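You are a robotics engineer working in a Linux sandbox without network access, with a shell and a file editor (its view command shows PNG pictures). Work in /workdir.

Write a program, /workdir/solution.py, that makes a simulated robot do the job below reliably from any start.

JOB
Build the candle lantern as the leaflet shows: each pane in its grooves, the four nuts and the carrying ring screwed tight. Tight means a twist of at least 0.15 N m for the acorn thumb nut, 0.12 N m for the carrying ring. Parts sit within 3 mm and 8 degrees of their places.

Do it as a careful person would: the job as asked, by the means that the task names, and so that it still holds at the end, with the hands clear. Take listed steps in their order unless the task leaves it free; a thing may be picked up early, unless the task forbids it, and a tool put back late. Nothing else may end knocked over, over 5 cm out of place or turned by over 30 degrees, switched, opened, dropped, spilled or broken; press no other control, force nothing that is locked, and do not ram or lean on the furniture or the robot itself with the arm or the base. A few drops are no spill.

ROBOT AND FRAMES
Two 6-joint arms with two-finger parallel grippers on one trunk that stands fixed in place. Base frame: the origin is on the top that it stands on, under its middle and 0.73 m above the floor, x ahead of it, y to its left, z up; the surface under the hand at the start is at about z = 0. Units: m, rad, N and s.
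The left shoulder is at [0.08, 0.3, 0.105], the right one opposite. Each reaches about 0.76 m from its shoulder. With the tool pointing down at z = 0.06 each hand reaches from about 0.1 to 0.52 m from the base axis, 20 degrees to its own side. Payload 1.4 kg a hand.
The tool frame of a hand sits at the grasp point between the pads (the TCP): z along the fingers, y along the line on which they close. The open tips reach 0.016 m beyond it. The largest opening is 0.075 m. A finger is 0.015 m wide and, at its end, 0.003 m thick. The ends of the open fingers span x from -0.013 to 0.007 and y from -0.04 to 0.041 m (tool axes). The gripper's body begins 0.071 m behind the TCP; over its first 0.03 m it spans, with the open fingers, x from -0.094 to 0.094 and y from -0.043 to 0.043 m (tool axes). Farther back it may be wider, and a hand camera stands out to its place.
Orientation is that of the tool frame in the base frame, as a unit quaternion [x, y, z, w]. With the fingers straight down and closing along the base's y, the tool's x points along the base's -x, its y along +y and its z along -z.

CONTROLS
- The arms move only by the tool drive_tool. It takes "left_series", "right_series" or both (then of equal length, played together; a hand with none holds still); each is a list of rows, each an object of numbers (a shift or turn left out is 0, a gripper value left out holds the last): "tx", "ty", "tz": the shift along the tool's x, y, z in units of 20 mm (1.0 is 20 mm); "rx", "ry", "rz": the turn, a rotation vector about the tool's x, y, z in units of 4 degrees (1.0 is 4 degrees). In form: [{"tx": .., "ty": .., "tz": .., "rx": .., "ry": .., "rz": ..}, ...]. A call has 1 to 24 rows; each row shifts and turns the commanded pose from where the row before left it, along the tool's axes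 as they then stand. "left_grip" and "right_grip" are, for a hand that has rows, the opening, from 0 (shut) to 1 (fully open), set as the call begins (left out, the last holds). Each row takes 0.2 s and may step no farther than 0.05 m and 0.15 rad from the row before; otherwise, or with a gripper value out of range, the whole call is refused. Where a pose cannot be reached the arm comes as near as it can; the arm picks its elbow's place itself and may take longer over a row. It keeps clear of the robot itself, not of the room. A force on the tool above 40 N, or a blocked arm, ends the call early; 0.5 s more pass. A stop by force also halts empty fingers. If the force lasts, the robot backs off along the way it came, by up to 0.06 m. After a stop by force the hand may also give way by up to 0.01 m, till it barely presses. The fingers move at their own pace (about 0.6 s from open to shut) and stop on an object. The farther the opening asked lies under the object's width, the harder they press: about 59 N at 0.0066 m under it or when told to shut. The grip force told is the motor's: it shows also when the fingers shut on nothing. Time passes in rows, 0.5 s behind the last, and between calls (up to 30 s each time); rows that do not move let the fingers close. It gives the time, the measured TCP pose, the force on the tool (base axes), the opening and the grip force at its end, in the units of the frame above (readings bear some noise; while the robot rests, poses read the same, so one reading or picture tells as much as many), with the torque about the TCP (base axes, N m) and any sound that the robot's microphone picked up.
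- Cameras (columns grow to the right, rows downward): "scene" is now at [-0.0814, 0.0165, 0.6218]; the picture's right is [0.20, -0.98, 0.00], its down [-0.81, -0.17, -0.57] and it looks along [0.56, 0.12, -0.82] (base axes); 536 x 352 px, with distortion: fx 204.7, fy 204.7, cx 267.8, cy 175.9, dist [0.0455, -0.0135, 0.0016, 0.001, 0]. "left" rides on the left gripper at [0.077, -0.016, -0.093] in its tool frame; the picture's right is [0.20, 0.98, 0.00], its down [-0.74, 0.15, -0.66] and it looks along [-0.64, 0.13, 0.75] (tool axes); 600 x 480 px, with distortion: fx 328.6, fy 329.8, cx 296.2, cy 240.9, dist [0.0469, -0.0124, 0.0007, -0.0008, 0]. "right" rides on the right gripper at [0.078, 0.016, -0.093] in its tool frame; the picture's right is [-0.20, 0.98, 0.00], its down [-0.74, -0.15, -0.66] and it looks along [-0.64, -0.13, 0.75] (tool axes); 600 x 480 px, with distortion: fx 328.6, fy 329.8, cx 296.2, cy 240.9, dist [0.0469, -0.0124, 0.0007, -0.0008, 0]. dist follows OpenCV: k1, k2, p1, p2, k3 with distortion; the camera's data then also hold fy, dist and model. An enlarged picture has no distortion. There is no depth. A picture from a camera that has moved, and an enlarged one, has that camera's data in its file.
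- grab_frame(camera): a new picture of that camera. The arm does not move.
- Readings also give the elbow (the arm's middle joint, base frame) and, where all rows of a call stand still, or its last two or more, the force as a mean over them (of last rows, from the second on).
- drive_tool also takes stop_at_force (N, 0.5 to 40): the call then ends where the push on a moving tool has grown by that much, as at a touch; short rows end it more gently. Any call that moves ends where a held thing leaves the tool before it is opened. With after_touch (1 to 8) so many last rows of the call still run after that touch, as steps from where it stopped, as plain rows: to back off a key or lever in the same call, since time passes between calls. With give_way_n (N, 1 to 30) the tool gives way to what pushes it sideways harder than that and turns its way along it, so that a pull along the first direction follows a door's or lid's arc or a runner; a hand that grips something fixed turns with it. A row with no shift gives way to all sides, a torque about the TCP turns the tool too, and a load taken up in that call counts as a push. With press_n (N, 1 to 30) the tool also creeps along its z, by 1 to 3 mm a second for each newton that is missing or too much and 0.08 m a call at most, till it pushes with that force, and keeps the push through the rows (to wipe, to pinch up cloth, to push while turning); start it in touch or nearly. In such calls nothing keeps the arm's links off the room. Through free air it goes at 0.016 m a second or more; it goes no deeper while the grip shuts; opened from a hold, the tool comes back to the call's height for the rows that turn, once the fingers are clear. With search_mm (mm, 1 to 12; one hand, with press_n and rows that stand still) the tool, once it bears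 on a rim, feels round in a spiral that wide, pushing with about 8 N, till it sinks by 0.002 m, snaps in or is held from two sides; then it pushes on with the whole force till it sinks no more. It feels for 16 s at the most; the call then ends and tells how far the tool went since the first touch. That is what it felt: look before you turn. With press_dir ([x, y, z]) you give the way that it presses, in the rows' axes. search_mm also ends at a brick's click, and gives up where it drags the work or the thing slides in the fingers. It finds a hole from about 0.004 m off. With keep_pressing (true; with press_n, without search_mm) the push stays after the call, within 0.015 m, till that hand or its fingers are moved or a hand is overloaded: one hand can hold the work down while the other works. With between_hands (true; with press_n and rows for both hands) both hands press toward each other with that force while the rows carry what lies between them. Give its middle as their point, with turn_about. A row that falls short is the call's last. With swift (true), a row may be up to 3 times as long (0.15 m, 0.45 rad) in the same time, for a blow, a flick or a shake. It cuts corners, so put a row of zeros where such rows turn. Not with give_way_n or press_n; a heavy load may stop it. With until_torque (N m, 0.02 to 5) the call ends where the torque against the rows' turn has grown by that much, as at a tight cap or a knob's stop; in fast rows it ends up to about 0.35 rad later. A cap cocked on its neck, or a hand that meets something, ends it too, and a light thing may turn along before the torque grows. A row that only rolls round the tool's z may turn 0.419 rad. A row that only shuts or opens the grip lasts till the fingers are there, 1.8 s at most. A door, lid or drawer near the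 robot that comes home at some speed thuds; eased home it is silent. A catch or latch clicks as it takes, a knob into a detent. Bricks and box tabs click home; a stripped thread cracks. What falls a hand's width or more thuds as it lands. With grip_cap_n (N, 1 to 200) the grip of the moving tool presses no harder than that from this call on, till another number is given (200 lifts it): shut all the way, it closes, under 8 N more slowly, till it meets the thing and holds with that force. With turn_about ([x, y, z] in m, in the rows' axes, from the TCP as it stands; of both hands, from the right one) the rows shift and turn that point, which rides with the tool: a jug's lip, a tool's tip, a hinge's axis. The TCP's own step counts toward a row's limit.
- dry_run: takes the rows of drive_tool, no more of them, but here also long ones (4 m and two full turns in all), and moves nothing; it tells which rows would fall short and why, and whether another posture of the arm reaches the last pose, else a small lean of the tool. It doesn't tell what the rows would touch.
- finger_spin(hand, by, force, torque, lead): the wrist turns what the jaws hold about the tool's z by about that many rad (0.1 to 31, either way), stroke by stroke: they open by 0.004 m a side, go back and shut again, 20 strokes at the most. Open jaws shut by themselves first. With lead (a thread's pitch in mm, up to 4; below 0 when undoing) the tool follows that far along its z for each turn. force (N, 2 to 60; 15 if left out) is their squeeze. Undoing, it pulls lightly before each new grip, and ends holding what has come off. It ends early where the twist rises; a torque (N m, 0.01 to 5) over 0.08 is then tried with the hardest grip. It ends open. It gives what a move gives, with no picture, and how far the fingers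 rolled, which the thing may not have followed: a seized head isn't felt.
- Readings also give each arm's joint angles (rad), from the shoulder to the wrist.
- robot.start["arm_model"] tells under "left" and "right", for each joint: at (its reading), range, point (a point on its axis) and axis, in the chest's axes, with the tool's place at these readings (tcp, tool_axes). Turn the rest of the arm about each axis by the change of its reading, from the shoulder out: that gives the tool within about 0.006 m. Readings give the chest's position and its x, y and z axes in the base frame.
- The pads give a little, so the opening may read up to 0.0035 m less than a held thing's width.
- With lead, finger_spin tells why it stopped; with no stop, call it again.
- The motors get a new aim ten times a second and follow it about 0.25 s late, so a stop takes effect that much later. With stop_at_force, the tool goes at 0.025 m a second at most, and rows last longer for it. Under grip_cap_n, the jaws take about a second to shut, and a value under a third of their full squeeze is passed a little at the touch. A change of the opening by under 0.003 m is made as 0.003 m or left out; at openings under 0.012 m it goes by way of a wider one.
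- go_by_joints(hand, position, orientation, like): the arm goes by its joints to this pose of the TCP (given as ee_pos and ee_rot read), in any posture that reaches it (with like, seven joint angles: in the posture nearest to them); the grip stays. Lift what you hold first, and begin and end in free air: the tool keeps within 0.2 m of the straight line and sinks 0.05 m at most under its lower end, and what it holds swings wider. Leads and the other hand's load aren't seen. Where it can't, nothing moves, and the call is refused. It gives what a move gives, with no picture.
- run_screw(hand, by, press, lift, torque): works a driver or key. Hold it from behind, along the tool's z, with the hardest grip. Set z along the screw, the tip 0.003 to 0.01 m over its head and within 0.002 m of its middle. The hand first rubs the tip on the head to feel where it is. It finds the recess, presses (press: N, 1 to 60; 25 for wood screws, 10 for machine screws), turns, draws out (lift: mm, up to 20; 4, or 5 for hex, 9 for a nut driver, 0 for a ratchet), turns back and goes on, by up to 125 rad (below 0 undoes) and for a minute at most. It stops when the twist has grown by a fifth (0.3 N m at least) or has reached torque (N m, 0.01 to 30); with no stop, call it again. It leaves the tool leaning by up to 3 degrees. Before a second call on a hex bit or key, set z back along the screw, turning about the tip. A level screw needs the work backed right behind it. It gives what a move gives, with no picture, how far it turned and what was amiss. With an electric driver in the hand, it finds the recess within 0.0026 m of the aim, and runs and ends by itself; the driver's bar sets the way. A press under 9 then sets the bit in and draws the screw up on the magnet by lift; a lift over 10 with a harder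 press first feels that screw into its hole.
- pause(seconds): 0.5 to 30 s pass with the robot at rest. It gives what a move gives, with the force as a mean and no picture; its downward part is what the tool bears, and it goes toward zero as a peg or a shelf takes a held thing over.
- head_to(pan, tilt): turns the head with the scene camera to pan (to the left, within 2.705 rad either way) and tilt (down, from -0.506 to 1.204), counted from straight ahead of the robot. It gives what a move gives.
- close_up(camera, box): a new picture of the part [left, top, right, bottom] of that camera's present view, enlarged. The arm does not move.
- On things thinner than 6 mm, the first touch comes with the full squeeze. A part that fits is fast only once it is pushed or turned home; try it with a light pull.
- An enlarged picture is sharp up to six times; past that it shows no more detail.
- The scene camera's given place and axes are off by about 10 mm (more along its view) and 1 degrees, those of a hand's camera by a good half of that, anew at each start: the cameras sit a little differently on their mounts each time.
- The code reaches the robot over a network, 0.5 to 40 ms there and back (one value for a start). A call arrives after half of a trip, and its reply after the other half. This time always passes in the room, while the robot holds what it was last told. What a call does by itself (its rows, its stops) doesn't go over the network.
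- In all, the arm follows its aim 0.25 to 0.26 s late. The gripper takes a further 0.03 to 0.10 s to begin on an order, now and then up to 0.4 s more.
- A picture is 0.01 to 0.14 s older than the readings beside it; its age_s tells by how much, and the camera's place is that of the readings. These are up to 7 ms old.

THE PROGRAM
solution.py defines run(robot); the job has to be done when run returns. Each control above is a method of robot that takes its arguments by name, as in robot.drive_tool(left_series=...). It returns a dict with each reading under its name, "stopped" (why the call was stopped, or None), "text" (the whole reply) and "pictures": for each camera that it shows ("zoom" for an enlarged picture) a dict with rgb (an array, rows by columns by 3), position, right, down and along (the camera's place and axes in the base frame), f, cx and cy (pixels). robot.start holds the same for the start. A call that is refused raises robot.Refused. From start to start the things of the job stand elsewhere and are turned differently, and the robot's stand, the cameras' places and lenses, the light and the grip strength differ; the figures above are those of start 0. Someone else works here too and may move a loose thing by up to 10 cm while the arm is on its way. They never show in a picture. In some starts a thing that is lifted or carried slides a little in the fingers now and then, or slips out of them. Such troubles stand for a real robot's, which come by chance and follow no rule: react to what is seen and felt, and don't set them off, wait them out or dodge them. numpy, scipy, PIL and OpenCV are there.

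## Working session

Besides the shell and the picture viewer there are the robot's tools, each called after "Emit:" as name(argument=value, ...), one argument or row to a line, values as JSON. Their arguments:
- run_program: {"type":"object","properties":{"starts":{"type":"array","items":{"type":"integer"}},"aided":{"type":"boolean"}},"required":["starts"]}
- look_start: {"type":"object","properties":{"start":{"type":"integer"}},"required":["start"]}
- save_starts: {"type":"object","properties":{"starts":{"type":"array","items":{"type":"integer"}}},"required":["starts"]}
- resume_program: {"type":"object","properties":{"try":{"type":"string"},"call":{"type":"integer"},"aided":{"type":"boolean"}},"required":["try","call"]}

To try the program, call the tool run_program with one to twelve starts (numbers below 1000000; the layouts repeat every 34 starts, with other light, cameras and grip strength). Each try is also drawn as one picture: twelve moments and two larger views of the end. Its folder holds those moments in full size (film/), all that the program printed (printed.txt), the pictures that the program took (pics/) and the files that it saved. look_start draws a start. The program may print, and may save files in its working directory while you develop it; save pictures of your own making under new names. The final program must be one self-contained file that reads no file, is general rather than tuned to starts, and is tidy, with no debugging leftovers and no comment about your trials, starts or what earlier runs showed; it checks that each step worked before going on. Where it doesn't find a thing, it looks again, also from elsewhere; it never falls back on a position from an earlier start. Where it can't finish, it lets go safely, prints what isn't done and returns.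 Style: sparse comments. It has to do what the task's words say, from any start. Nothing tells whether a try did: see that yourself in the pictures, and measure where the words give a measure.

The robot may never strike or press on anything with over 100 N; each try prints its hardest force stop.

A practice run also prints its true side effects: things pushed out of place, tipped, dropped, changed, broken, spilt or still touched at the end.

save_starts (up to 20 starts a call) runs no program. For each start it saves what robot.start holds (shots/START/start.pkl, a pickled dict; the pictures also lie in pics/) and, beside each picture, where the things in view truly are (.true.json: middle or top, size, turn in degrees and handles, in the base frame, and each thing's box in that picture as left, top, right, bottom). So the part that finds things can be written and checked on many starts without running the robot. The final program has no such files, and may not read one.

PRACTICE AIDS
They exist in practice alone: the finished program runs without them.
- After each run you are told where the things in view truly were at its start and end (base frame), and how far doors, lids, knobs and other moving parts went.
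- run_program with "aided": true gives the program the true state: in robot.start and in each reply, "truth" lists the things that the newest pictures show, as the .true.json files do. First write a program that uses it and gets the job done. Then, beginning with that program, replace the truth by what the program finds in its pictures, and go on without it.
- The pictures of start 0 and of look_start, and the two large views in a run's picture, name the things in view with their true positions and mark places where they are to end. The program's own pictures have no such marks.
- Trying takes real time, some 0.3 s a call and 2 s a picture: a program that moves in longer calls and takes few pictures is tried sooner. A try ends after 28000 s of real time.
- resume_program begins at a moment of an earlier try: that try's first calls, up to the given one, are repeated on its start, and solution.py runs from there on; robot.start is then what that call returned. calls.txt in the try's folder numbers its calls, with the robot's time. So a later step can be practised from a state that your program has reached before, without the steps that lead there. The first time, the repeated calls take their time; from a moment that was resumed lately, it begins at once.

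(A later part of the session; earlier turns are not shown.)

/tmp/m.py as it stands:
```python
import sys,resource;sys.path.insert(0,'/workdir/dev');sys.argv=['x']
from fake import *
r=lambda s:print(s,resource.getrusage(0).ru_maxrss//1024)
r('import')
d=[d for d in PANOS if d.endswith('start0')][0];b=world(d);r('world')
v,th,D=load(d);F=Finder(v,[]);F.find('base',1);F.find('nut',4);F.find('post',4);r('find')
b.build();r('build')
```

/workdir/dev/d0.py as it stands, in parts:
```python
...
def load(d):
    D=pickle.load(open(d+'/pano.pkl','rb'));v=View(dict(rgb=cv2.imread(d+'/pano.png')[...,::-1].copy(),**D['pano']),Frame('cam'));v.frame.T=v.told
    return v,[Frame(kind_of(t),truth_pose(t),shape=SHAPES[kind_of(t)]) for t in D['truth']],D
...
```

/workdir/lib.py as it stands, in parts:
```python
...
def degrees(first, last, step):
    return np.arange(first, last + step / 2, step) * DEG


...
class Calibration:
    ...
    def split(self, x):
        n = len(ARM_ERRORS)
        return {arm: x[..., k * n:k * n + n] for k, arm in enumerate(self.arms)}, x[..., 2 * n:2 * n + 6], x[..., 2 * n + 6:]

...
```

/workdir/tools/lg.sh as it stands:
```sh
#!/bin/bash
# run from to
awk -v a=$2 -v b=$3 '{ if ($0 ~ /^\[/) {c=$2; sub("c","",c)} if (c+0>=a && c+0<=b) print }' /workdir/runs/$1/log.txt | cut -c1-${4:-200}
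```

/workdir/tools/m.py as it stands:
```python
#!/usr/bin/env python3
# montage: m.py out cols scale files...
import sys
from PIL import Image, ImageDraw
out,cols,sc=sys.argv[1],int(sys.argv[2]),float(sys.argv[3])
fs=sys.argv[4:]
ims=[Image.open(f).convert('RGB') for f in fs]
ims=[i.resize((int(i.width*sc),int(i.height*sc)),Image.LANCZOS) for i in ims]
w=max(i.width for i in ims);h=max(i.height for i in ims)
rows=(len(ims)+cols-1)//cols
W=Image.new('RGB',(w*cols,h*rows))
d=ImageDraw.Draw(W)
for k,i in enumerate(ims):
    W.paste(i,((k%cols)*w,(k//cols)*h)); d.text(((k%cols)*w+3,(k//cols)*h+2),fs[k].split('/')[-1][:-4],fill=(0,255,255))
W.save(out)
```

```bash
cd /workdir && python3 - <<'EOF'
import glob,json,numpy as np,cv2
for s in range(20,34):
    f=glob.glob(f"shots/{s}/pics/*scene.true.json")
    T=json.load(open(f[0])); T=T if isinstance(T,list) else T.get("things",T)
    P=[t for t in T if "pane" in t["name"]]
    b=[t for t in T if "base" in t["name"]][0]
    out=[]
    for t in P:
        x,y,z=t["centre"]; r=np.hypot(x-.06,y+.3); out.append("(%.2f %.2f z%.2f r%.2f a%d)"%(x,y,z,r,(t["yaw"]-np.degrees(np.arctan2(y+.3,x-.06)))%180))
    print(s,np.round(b["centre"][:2],2),*out)
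    if s>31: print([(t["name"].split()[-1],np.round(t["centre"],2).tolist()) for t in T if "pane" not in t["name"]])
ims=[cv2.resize(cv2.imread(f"shots/{s}/pics/000_scene.png"),None,fx=1.6,fy=1.6) for s in (32,33)]
a=np.hstack(ims)
b=np.hstack([cv2.imread(f"shots/28/pics/000_right.png"),cv2.imread(f"shots/24/pics/000_right.png"),cv2.imread(f"shots/25/pics/000_right.png")])
b=cv2.resize(b,(a.shape[1],int(b.shape[0]*a.shape[1]/b.shape[1])))
cv2.imwrite("/tmp/a.png",np.vstack([a,b]))
EOF
ls runs/044_start28 | grep L0 | sed -n '150,175p' | tr '\n' ' '; tools/lg.sh 044_start28 355 440 200 | cut -d' ' -f1,2,5- | head -30
```

```text
20 [ 0.27 -0.01] (0.32 -0.39 z0.07 r0.27 a94) (0.36 -0.40 z0.07 r0.32 a93) (0.40 -0.41 z0.07 r0.35 a93) (0.44 -0.41 z0.07 r0.40 a92)
21 [0.15 0.06] (0.21 -0.27 z0.07 r0.15 a91) (0.25 -0.26 z0.07 r0.20 a90) (0.28 -0.25 z0.07 r0.23 a89) (0.33 -0.24 z0.07 r0.28 a91)
22 [ 0.31 -0.14] (0.18 -0.50 z0.07 r0.23 a2) (0.22 -0.47 z0.07 r0.23 a170) (0.25 -0.45 z0.07 r0.24 a161)
23 [ 0.31 -0.07] (0.36 -0.40 z0.07 r0.32 a132) (0.40 -0.39 z0.07 r0.35 a128) (0.43 -0.37 z0.07 r0.38 a124)
24 [ 0.34 -0.13] (0.58 -0.31 z0.07 r0.52 a102) (0.62 -0.30 z0.07 r0.56 a101) (0.66 -0.29 z0.07 r0.60 a100) (0.70 -0.28 z0.07 r0.64 a100)
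25 [ 0.31 -0.01] (0.39 -0.29 z0.07 r0.33 a95) (0.44 -0.28 z0.07 r0.38 a94) (0.47 -0.28 z0.07 r0.41 a94) (0.52 -0.27 z0.07 r0.46 a93)
26 [ 0.26 -0.05] (0.26 -0.42 z0.07 r0.24 a133) (0.31 -0.41 z0.07 r0.27 a126) (0.34 -0.40 z0.07 r0.30 a122) (0.39 -0.39 z0.07 r0.34 a118)
27 [0.08 0.12] (0.18 0.03 z0.07 r0.35 a143) (0.20 -0.01 z0.07 r0.32 a150) (0.22 -0.04 z0.07 r0.30 a156) (0.25 -0.08 z0.07 r0.29 a163)
28 [0.3 0. ] (0.19 -0.30 z0.02 r0.13 a89) (0.27 -0.30 z0.07 r0.21 a96) (0.32 -0.29 z0.07 r0.26 a95) (0.35 -0.29 z0.07 r0.29 a94)
29 [0.25 0.04] (0.37 -0.27 z0.07 r0.31 a74) (0.41 -0.28 z0.07 r0.35 a76) (0.45 -0.28 z0.07 r0.39 a77) (0.49 -0.29 z0.07 r0.43 a78)
30 [0.22 0.01] (0.30 -0.37 z0.07 r0.26 a106) (0.35 -0.37 z0.07 r0.30 a104) (0.39 -0.37 z0.07 r0.34 a102) (0.43 -0.37 z0.07 r0.38 a101)
31 [ 0.16 -0.12] (0.41 -0.19 z0.07 r0.37 a71) (0.46 -0.19 z0.07 r0.41 a73) (0.49 -0.19 z0.07 r0.45 a74) (0.54 -0.19 z0.07 r0.49 a76)
32 [0.35 0.03] (0.27 -0.43 z0.07 r0.25 a138) (0.32 -0.42 z0.07 r0.28 a131) (0.35 -0.41 z0.07 r0.31 a126) (0.39 -0.40 z0.07 r0.35 a122)
[('base', [0.35, 0.03, 0.08]), ('socket', [0.13, -0.03, 0.02]), ('candle', [0.11, 0.09, 0.03]), ('post', [0.37, 0.16, 0.01]), ('post', [0.32, 0.22, 0.01]), ('post', [0.32, 0.26, 0.01]), ('post', [0.24, 0.33, 0.01]), ('roof', [0.56, -0.24, 0.04]), ('nut', [0.52, -0.1, 0.02]), ('nut', [0.48, -0.09, 0.02]), ('nut', [0.2, -0.21, 0.02]), ('ring', [0.36, -0.11, 0.03])]
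33 [ 0.29 -0.  ] (0.34 -0.34 z0.07 r0.28 a103) (0.38 -0.34 z0.07 r0.33 a101) (0.42 -0.33 z0.07 r0.36 a100) (0.46 -0.33 z0.07 r0.40 a99)
[('base', [0.29, -0.0, 0.08]), ('socket', [0.34, 0.41, 0.02]), ('candle', [0.53, 0.35, 0.03]), ('post', [0.3, 0.18, 0.01]), ('post', [0.44, 0.22, 0.01]), ('post', [0.33, 0.27, 0.01]), ('post', [0.41, 0.34, 0.01]), ('roof', [0.48, 0.1, 0.04]), ('nut', [0.42, -0.21, 0.02]), ('nut', [0.22, -0.14, 0.02]), ('nut', [0.23, 0.12, 0.02]), ('nut', [0.24, -0.31, 0.02])]
[355 c355 miss [-1.32  1.71  3.43  0.39  0.52 -0.08] [3.3 1.6 4.4]
[356 c356 miss [ 1.87  4.78  2.06  1.4  -0.75  0.13] [ 7.   0.8 -0.9]
[357 c361 sits post 0.974 [-0.27 -0.45 -0.74 -0.06 -0.1  -0.17]
[358 c361 done advance so1 ca1 po4 pa0 ro0 nu0 ri0
[359 c361 plan pane 0.628 left [0.98, 0.61, 1.12, 1.03]
[360 c365 locate pane 0.351 [ 1.46  6.02  0.   -0.66  0.02 -1.45] [ 3.11 -3.83  0.89  0.2  -0.97 -0.42]
[361 c365 TROUBLE the pane is not where it was
[362 c374 base False 0.935 [ 0.6   0.24 -0.01  0.01 -0.07  0.01]
[381 c374 survey {'roof': 1, 'pane': 4, 'post': 0, 'socket': 0, 'candle': 0, 'ring': 1, 'nut': 4}
[382 c374 plan pane 0.628 left [0.72, 0.67, 1.12, 1.03]
[383 c377 locate pane 0.889 [ 1.04  1.03 -0.    0.37 -0.   -0.47] [-1.43 -0.68 -1.82  0.05  0.12 -0.11]
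[386 c380 locate pane 0.922 [ 0.21 -0.14  0.   -0.27  0.02  0.03] [ 0.88  0.09  0.45 -0.01 -0.19  0.01]
[388 c382 near grip [ 1.06 -0.02  0.86  0.05  0.18  0.05]
[391 c384 at grip [ 0.01  0.23 -0.2  -0.1  -0.04  0.11]
[392 c385 gripped pane 2.4 49.5
[395 c391 inspect pane [0.9, 0.91, 0.74, 0.9] 0.524 [ 1.57 -0.27 -2.22 -0.11  0.65 -0.25] [ 1.07  3.71  1.24  0.62 -0.79  0.25] [ 0.04 -0.04 -0.    0.01  0.02  0.21]
[396 c394 inspect pane [0.85, 0.91, 0.78, 0.79, 0.91, 0.94] 0.19 [ 0.35 -0.06 -1.27 -0.03  0.61 -0.15] [ 0.27  0.63 -1.29  0.16 -0.42  0.15] [-0.33 -0.07  0.01  0.01  0.07  0.27]
[397 c394 miss [-3.95 -0.38  0.07 -0.35  0.46 -0.48] [-2.1  0.6 -2.6]
[399 c398 inspect pane [0.9, 0.91, 0.87, 0.79, 0.89, 0.95] 0.177 [-1.04  0.18  0.4   0.06 -0.52  0.05] [ 0.38  0.49 -0.98 -0.25 -0.02  0.02] [ 0.44 -0.31 -0.03  0.08  0.   -0.2 ]
[400 c398 miss [-0.04  0.1   1.03 -0.   -0.56 -0.15] [2.6 0.1 2.2]
[401 c398 slot [ 0.11 -0.34  0.    0.   -0.    0.06] 47.139 1.0 0.0
[404 c403 inspect pane [0.9, 0.95, 0.91, 0.8, 0.84, 0.94] 0.189 [ 0.09 -0.03  0.01 -0.01  0.1   0.01] [ 0.05  0.01 -0.04 -0.01 -0.15 -0.06] [ 0.7   0.23 -0.04 -0.01 -0.02  0.04]
[405 c403 miss [ 0.1  -1.18 -0.61  0.09 -0.08 -0.17] [ 1.9 -0.9  2. ]
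[409 c409 inspect pane [0.86, 0.96, 0.93, 0.85, 0.84, 0.92] 0.178 [ 0.17 -0.09 -0.15 -0.    0.03  0.07] [0.17 0.09 0.47 0.12 0.04 0.12] [ 0.25  0.19 -0.04 -0.03 -0.03  0.04]
[410 c409 miss [ 0.35  0.1   0.1  -0.01 -0.12 -0.11] [-0.5  0.  -2.2]
[411 c410 miss [-0.21 -0.25  0.03 -0.07  0.02  0.03] [ 2.  -0.7  0.9]
[412 c411 miss [ 0.9   0.07  0.08 -0.2  -0.16 -0.11] [ 2.3 -2.6  0.1]
[413 c412 miss [ 2.16 -0.3   2.52  0.15 -0.6  -0.41] [0.3 0.3 0. ]
[414 c413 miss [ 0.88 -0.04  1.01  0.02 -0.22  0.1 ] [-3.7  1.8 -5.9]
[415 c416 inspect pane [0.89, 0.88, 0.88, 0.9, 0.83, 0.93] 0.196 [ 0.44 -0.09 -0.45 -0.04 -0.23  0.02] [-0.5  -0.    0.04 -0.1   0.36 -0.2 ] [-0.56 -0.23 -0.01  0.03 -0.03 -0.07]
```

View /tmp/a.png

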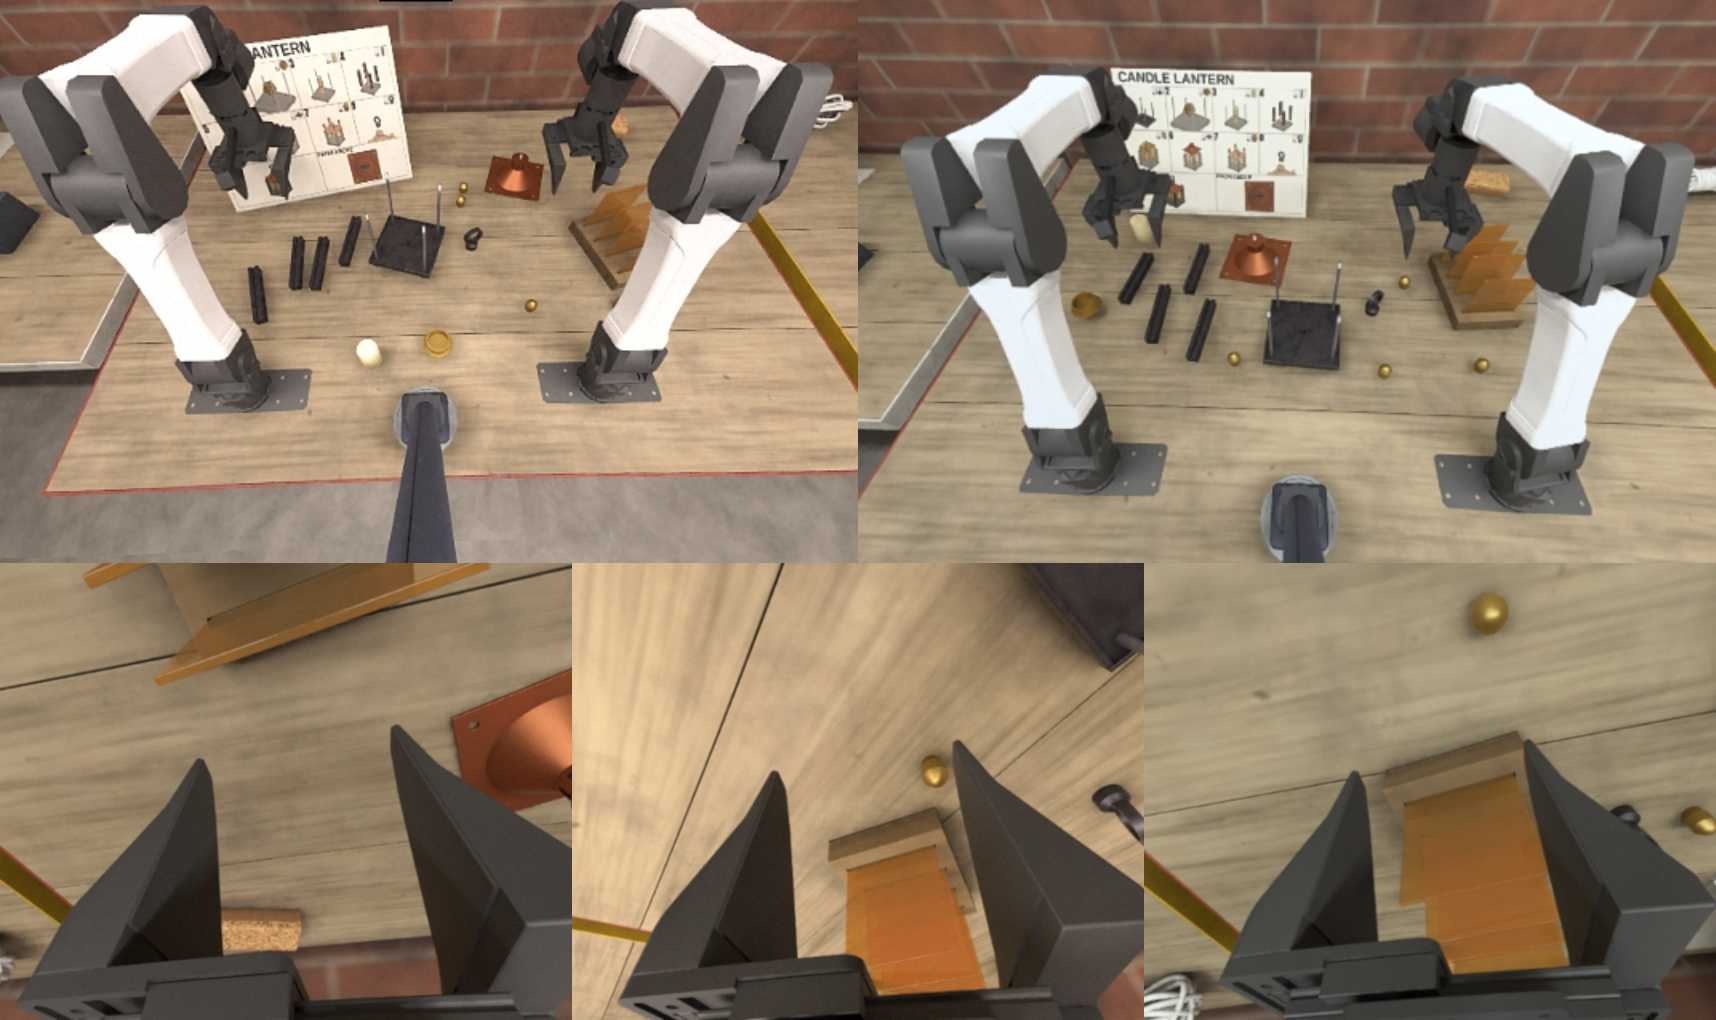

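```bash
cd /workdir && grep -v "miss\|inspect\|peck\|near grip\|groove" runs/044_start24/log.txt | cut -d' ' -f2,5- | cut -c1-150 | sed -n '1,12p;14,24p;36,100p' | grep -v "base False\|survey\|locate\|gripped" ; ls runs/044_start29 | grep "L06[0-3]\|L05[56]" | tr '\n' ' '; sed -n 1,30p dev/lay.py | cut -c1-200
```

```text
c36 stays base 0.914 0.309
c37 stays roof 0.956 0.241
c59 stays base 0.906 0.408
c60 stays roof 0.962 0.307
c67 done calibrate so0 ca0 po0 pa0 ro0 nu0 ri0
c67 calibrated [1.1  2.52 1.6  0.74 1.47 3.37 1.42 2.66 1.19 1.29 3.99 1.36 5.39 1.94 0.86 1.   2.74 1.08 1.3  1.19 1.47 2.46] [ 0.34 -0.13] 40.107
c67 site 1 [ 0.34 -0.13] 40.107
c67 done place_base so0 ca0 po0 pa0 ro0 nu0 ri0
c67 plan socket 0.535 right [0.45, 0.5, 0.1, 0.73]
 74 drive_tool None ["right hand out of reach, approached as far as the arm can: row 3 (row 3: the arm would meet the robot's body; short by 0.006 m a
c74 at grip [ -4.41  -0.33 -10.06   0.03   0.05  -0.08]
c88 examine socket
c88 examined socket [0.04 0.16 0.03] 0.014
c88 plan socket 0.349 right [0.45, 0.36, 0.1, 0.73]
 96 drive_tool None ["right hand out of reach, approached as far as the arm can: row 3 (row 3: the arm would meet the robot's body; short by 0.008 m a
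c133 examine socket
c133 examined socket [0.04 0.16 0.03] 0.065
c133 plan socket 0.286 right [0.38, 0.37, 0.1, 0.73]
c143 at grip [0.2  1.   0.69 0.01 0.26 0.09]
c172 sits socket 0.899 [ 0.12 -0.33 -0.63  0.2   0.06 -0.07]
c173 done advance so1 ca0 po0 pa0 ro0 nu0 ri0
c173 plan candle 1.054 right [1.52, 1.51, 0.0, 1.07]
c179 at grip [ 0.2  -0.01 -0.37 -0.22  0.19 -0.  ]
c200 sits candle 0.898 [-0.47  0.03  0.    0.1  -0.15 -0.01]
c201 done advance so1 ca1 po0 pa0 ro0 nu0 ri0
c201 site 1 [ 0.34 -0.13] 40.021
c201 done place_base so1 ca1 po0 pa0 ro0 nu0 ri0
c201 room post 1.005
c201 room post 1.01
c201 room post 1.001
c201 room post 1.006
c201 room roof 1.521
c201 room nut 1.105
c201 room nut 1.183
c201 room nut 1.183
c201 room nut 1.168
c201 room ring 0.198
c208 at grip [-0.42 -0.03 -1.38  0.13  0.24 -0.27]
c217 done make_room so1 ca1 po0 pa0 ro0 nu0 ri0
c220 plan post 0.0 left [0.96, 0.53, 1.09, 1.07]
c220 passes 0.89
c229 at grip [-0.04 -0.14 -0.92  0.01  0.13  0.12]
c242 at grip [ 0.38 -0.67  1.19  0.06 -0.15  0.07]
c277 sits post 0.976 [-0.68 -0.42 -0.55  0.1  -0.07  0.55]
c277 done advance so1 ca1 po1 pa0 ro0 nu0 ri0
c279 plan post 0.488 left [1.01, 0.97, 1.09, 1.07]
c279 passes 0.889
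c287 at grip [ 0.27 -0.33 -0.3   0.1   0.19  0.  ]
 291 drive_tool stopped in row 18 (left hand): the force on the tool passed its limit at 46 N (the readings are from after the stop); the commanded po
c291 TROUBLE the left arm was stopped in row 18 (left hand): the force on the tool passed its limit at 46 N (the readings are from after the stop); th
c300 plan post 0.0 left [0.0, 1.0, 1.09, 1.07]
c300 passes 1.0
 302 drive_tool stopped in row 15 (left hand): the force on the tool passed its limit at 48 N (the readings are from after the stop); the commanded po
c302 TROUBLE the left arm was stopped in row 15 (left hand): the force on the tool passed its limit at 48 N (the readings are from after the stop); th
L0557_inspect.jpg L0558_inspect.jpg L0565_inspect.jpg L0613_locate.jpg L0616_locate.jpg L0625_inspect.jpg L0626_inspect.jpg L0627_inspect.jpg L0628_inspect.jpg L0629_inspect.jpg L0630_inspect.jpg from d0 import *
import json
def layout(n):
    th={}
    for cam in('scene','left','right'):
        for t in json.load(open(f'/workdir/shots/{n}/pics/000_{cam}.true.json'))['things']:
            th[(t['name'],tuple(t['centre']))]=t
    out=[]
    for t in th.values():
        if 'rack' in t['name']: out.append(Frame('rack',flat(*t['centre'][:2],t['yaw']*DEG),shape=SHAPES['rack']))
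        elif any(w in t['name'].split() for w in KINDS.values()): out.append(Frame(kind_of(t),truth_pose(t),shape=SHAPES[kind_of(t)]))
    return out
def draw(things,title='',s=300):
    im=np.full((int(.72*s),int(1.3*s),3),255,np.uint8);px=lambda p:np.int32(np.c_[(.65-p[:,1])*s,(.66-p[:,0])*s])
    cv2.rectangle(im,*map(tuple,px(np.array([[.2,.09],[.29,-.09]])).tolist()),(0,200,0))
    for y in(.3,-.3):cv2.circle(im,tuple(px(np.array([[.06,y]]))[0].tolist()),int(.05*s),(0,0,0))
    col=dict(base=(60,60,60),roof=(40,90,200),post=(120,120,120),pane=(0,160,255),rack=(150,200,220),nut=(0,0,255),ring=(200,0,0),socket=(0,200,200),candle=(200,0,200),leaflet=(200,200,200))
    for t in sorted(things,key=lambda t:t.name=='pane'):cv2.fillConvexPoly(im,cv2.convexHull(px(apply(t.pose,t.shape.corners))),col[t.name])
    cv2.putText(im,title,(5,20),0,.6,(0,0,0));cv2.rectangle(im,(0,0),im.shape[1::-1],(0,0,0));return im
if __name__=='__main__':
    ims=[draw(layout(n),str(n)) for n in range(20)]
    cv2.imwrite('/tmp/a.png',np.vstack([np.hstack(ims[k:k+4]) for k in range(0,20,4)]))
```

```bash
cd /workdir && python3 tools/m.py /tmp/a.png 1 0.8 runs/044_start29/L0565_inspect.jpg runs/044_start29/L0613_locate.jpg runs/044_start29/L0616_locate.jpg runs/044_start29/L0626_inspect.jpg
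```

```text
(no output)
```

View /tmp/a.png

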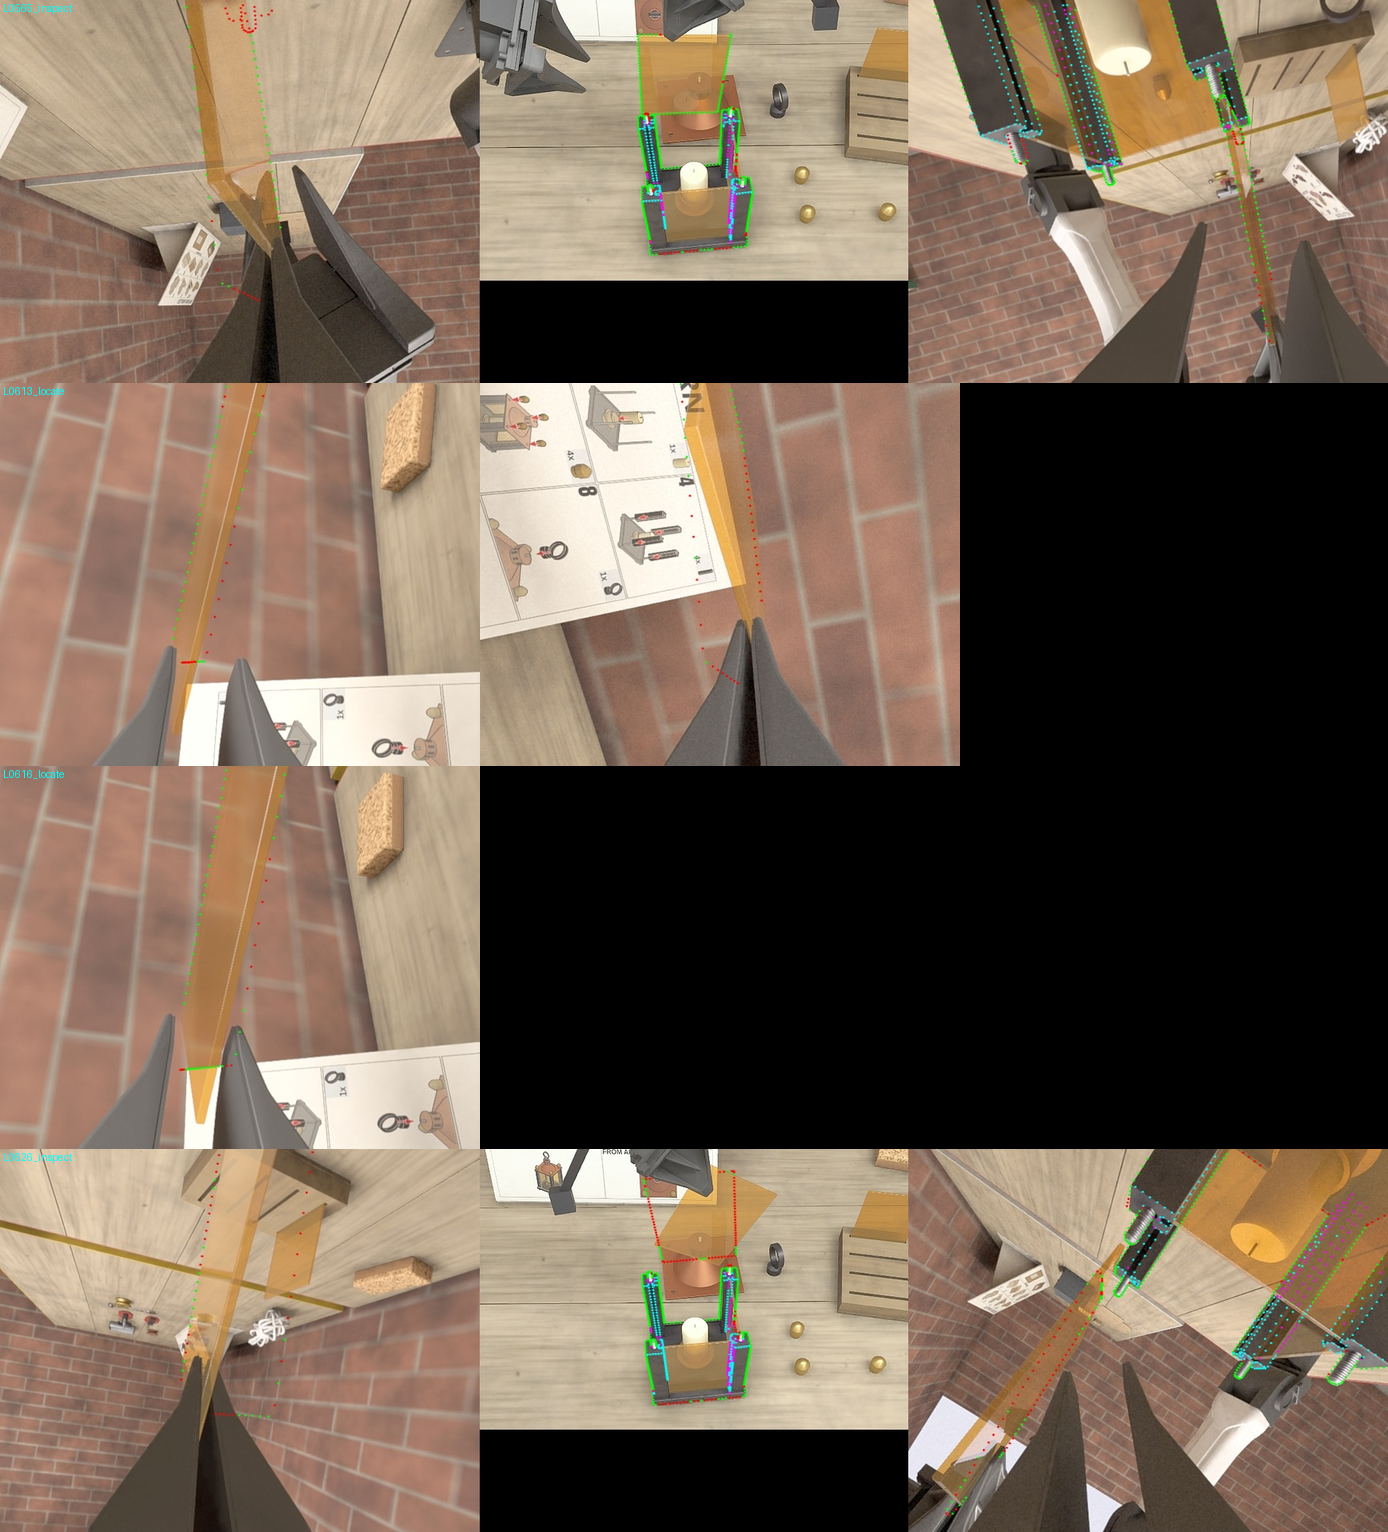

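```bash
cd /workdir && wc -l src/*.py && ls dev tools bak && cat build.sh
```

```text
   152 src/10_geom.py
   248 src/20_shapes.py
   299 src/30_vision.py
    38 src/35_kin.py
   284 src/40_arm.py
   212 src/50_detect.py
   306 src/60_bench.py
    70 src/65_scout.py
   377 src/70_handle.py
   194 src/75_fit.py
   108 src/77_screw.py
   148 src/78_site.py
   162 src/80_job.py
  2598 total
bak:
040
041
043
044

dev:
b1.py
b2.py
b3.py
c1.py
c2.py
c3.py
c4.py
c5.py
c6.py
d0.py
d1.py
d2.py
d3.py
e1.py
e2.py
e3.py
f1.py
f2.py
fake.py
g1.py
g2.py
g3.py
h1.py
h2.py
h3.py
inject.py
keep_040.py
lay.py
log.py
p1.py
p2.py
p3.py
p4.py
p5.py
p6.py
p7.py
p8.py
p9.py
r1.py
r2.py
r3.py
r4.py
r5.py
s1.py
s2.py
s3.py
s4.py
s5.py
t1.py
t2.py
util.py
v1.py
v2.py
v3.py
x1.py
x2.py
x3.py
y1.py
y10.py
y11.py
y12.py
y2.py
y3.py
y4.py
y5.py
y6.py
y7.py
y8.py
y9.py

tools:
fake.sh
l.sh
lg.sh
m.py
sub.py
#!/bin/bash
cd /workdir; python3 - "$@" <<'PY'
import sys,glob
t='\n\n'.join(open(f).read().rstrip('\n')+'\n' for f in sorted(glob.glob('src/*.py')))
open('lib.py','w').write(t)
open('solution.py','w').write(t+''.join('\n\n'+open(f).read() for f in sys.argv[1:]))
PY
python3 -m py_compile solution.py
```

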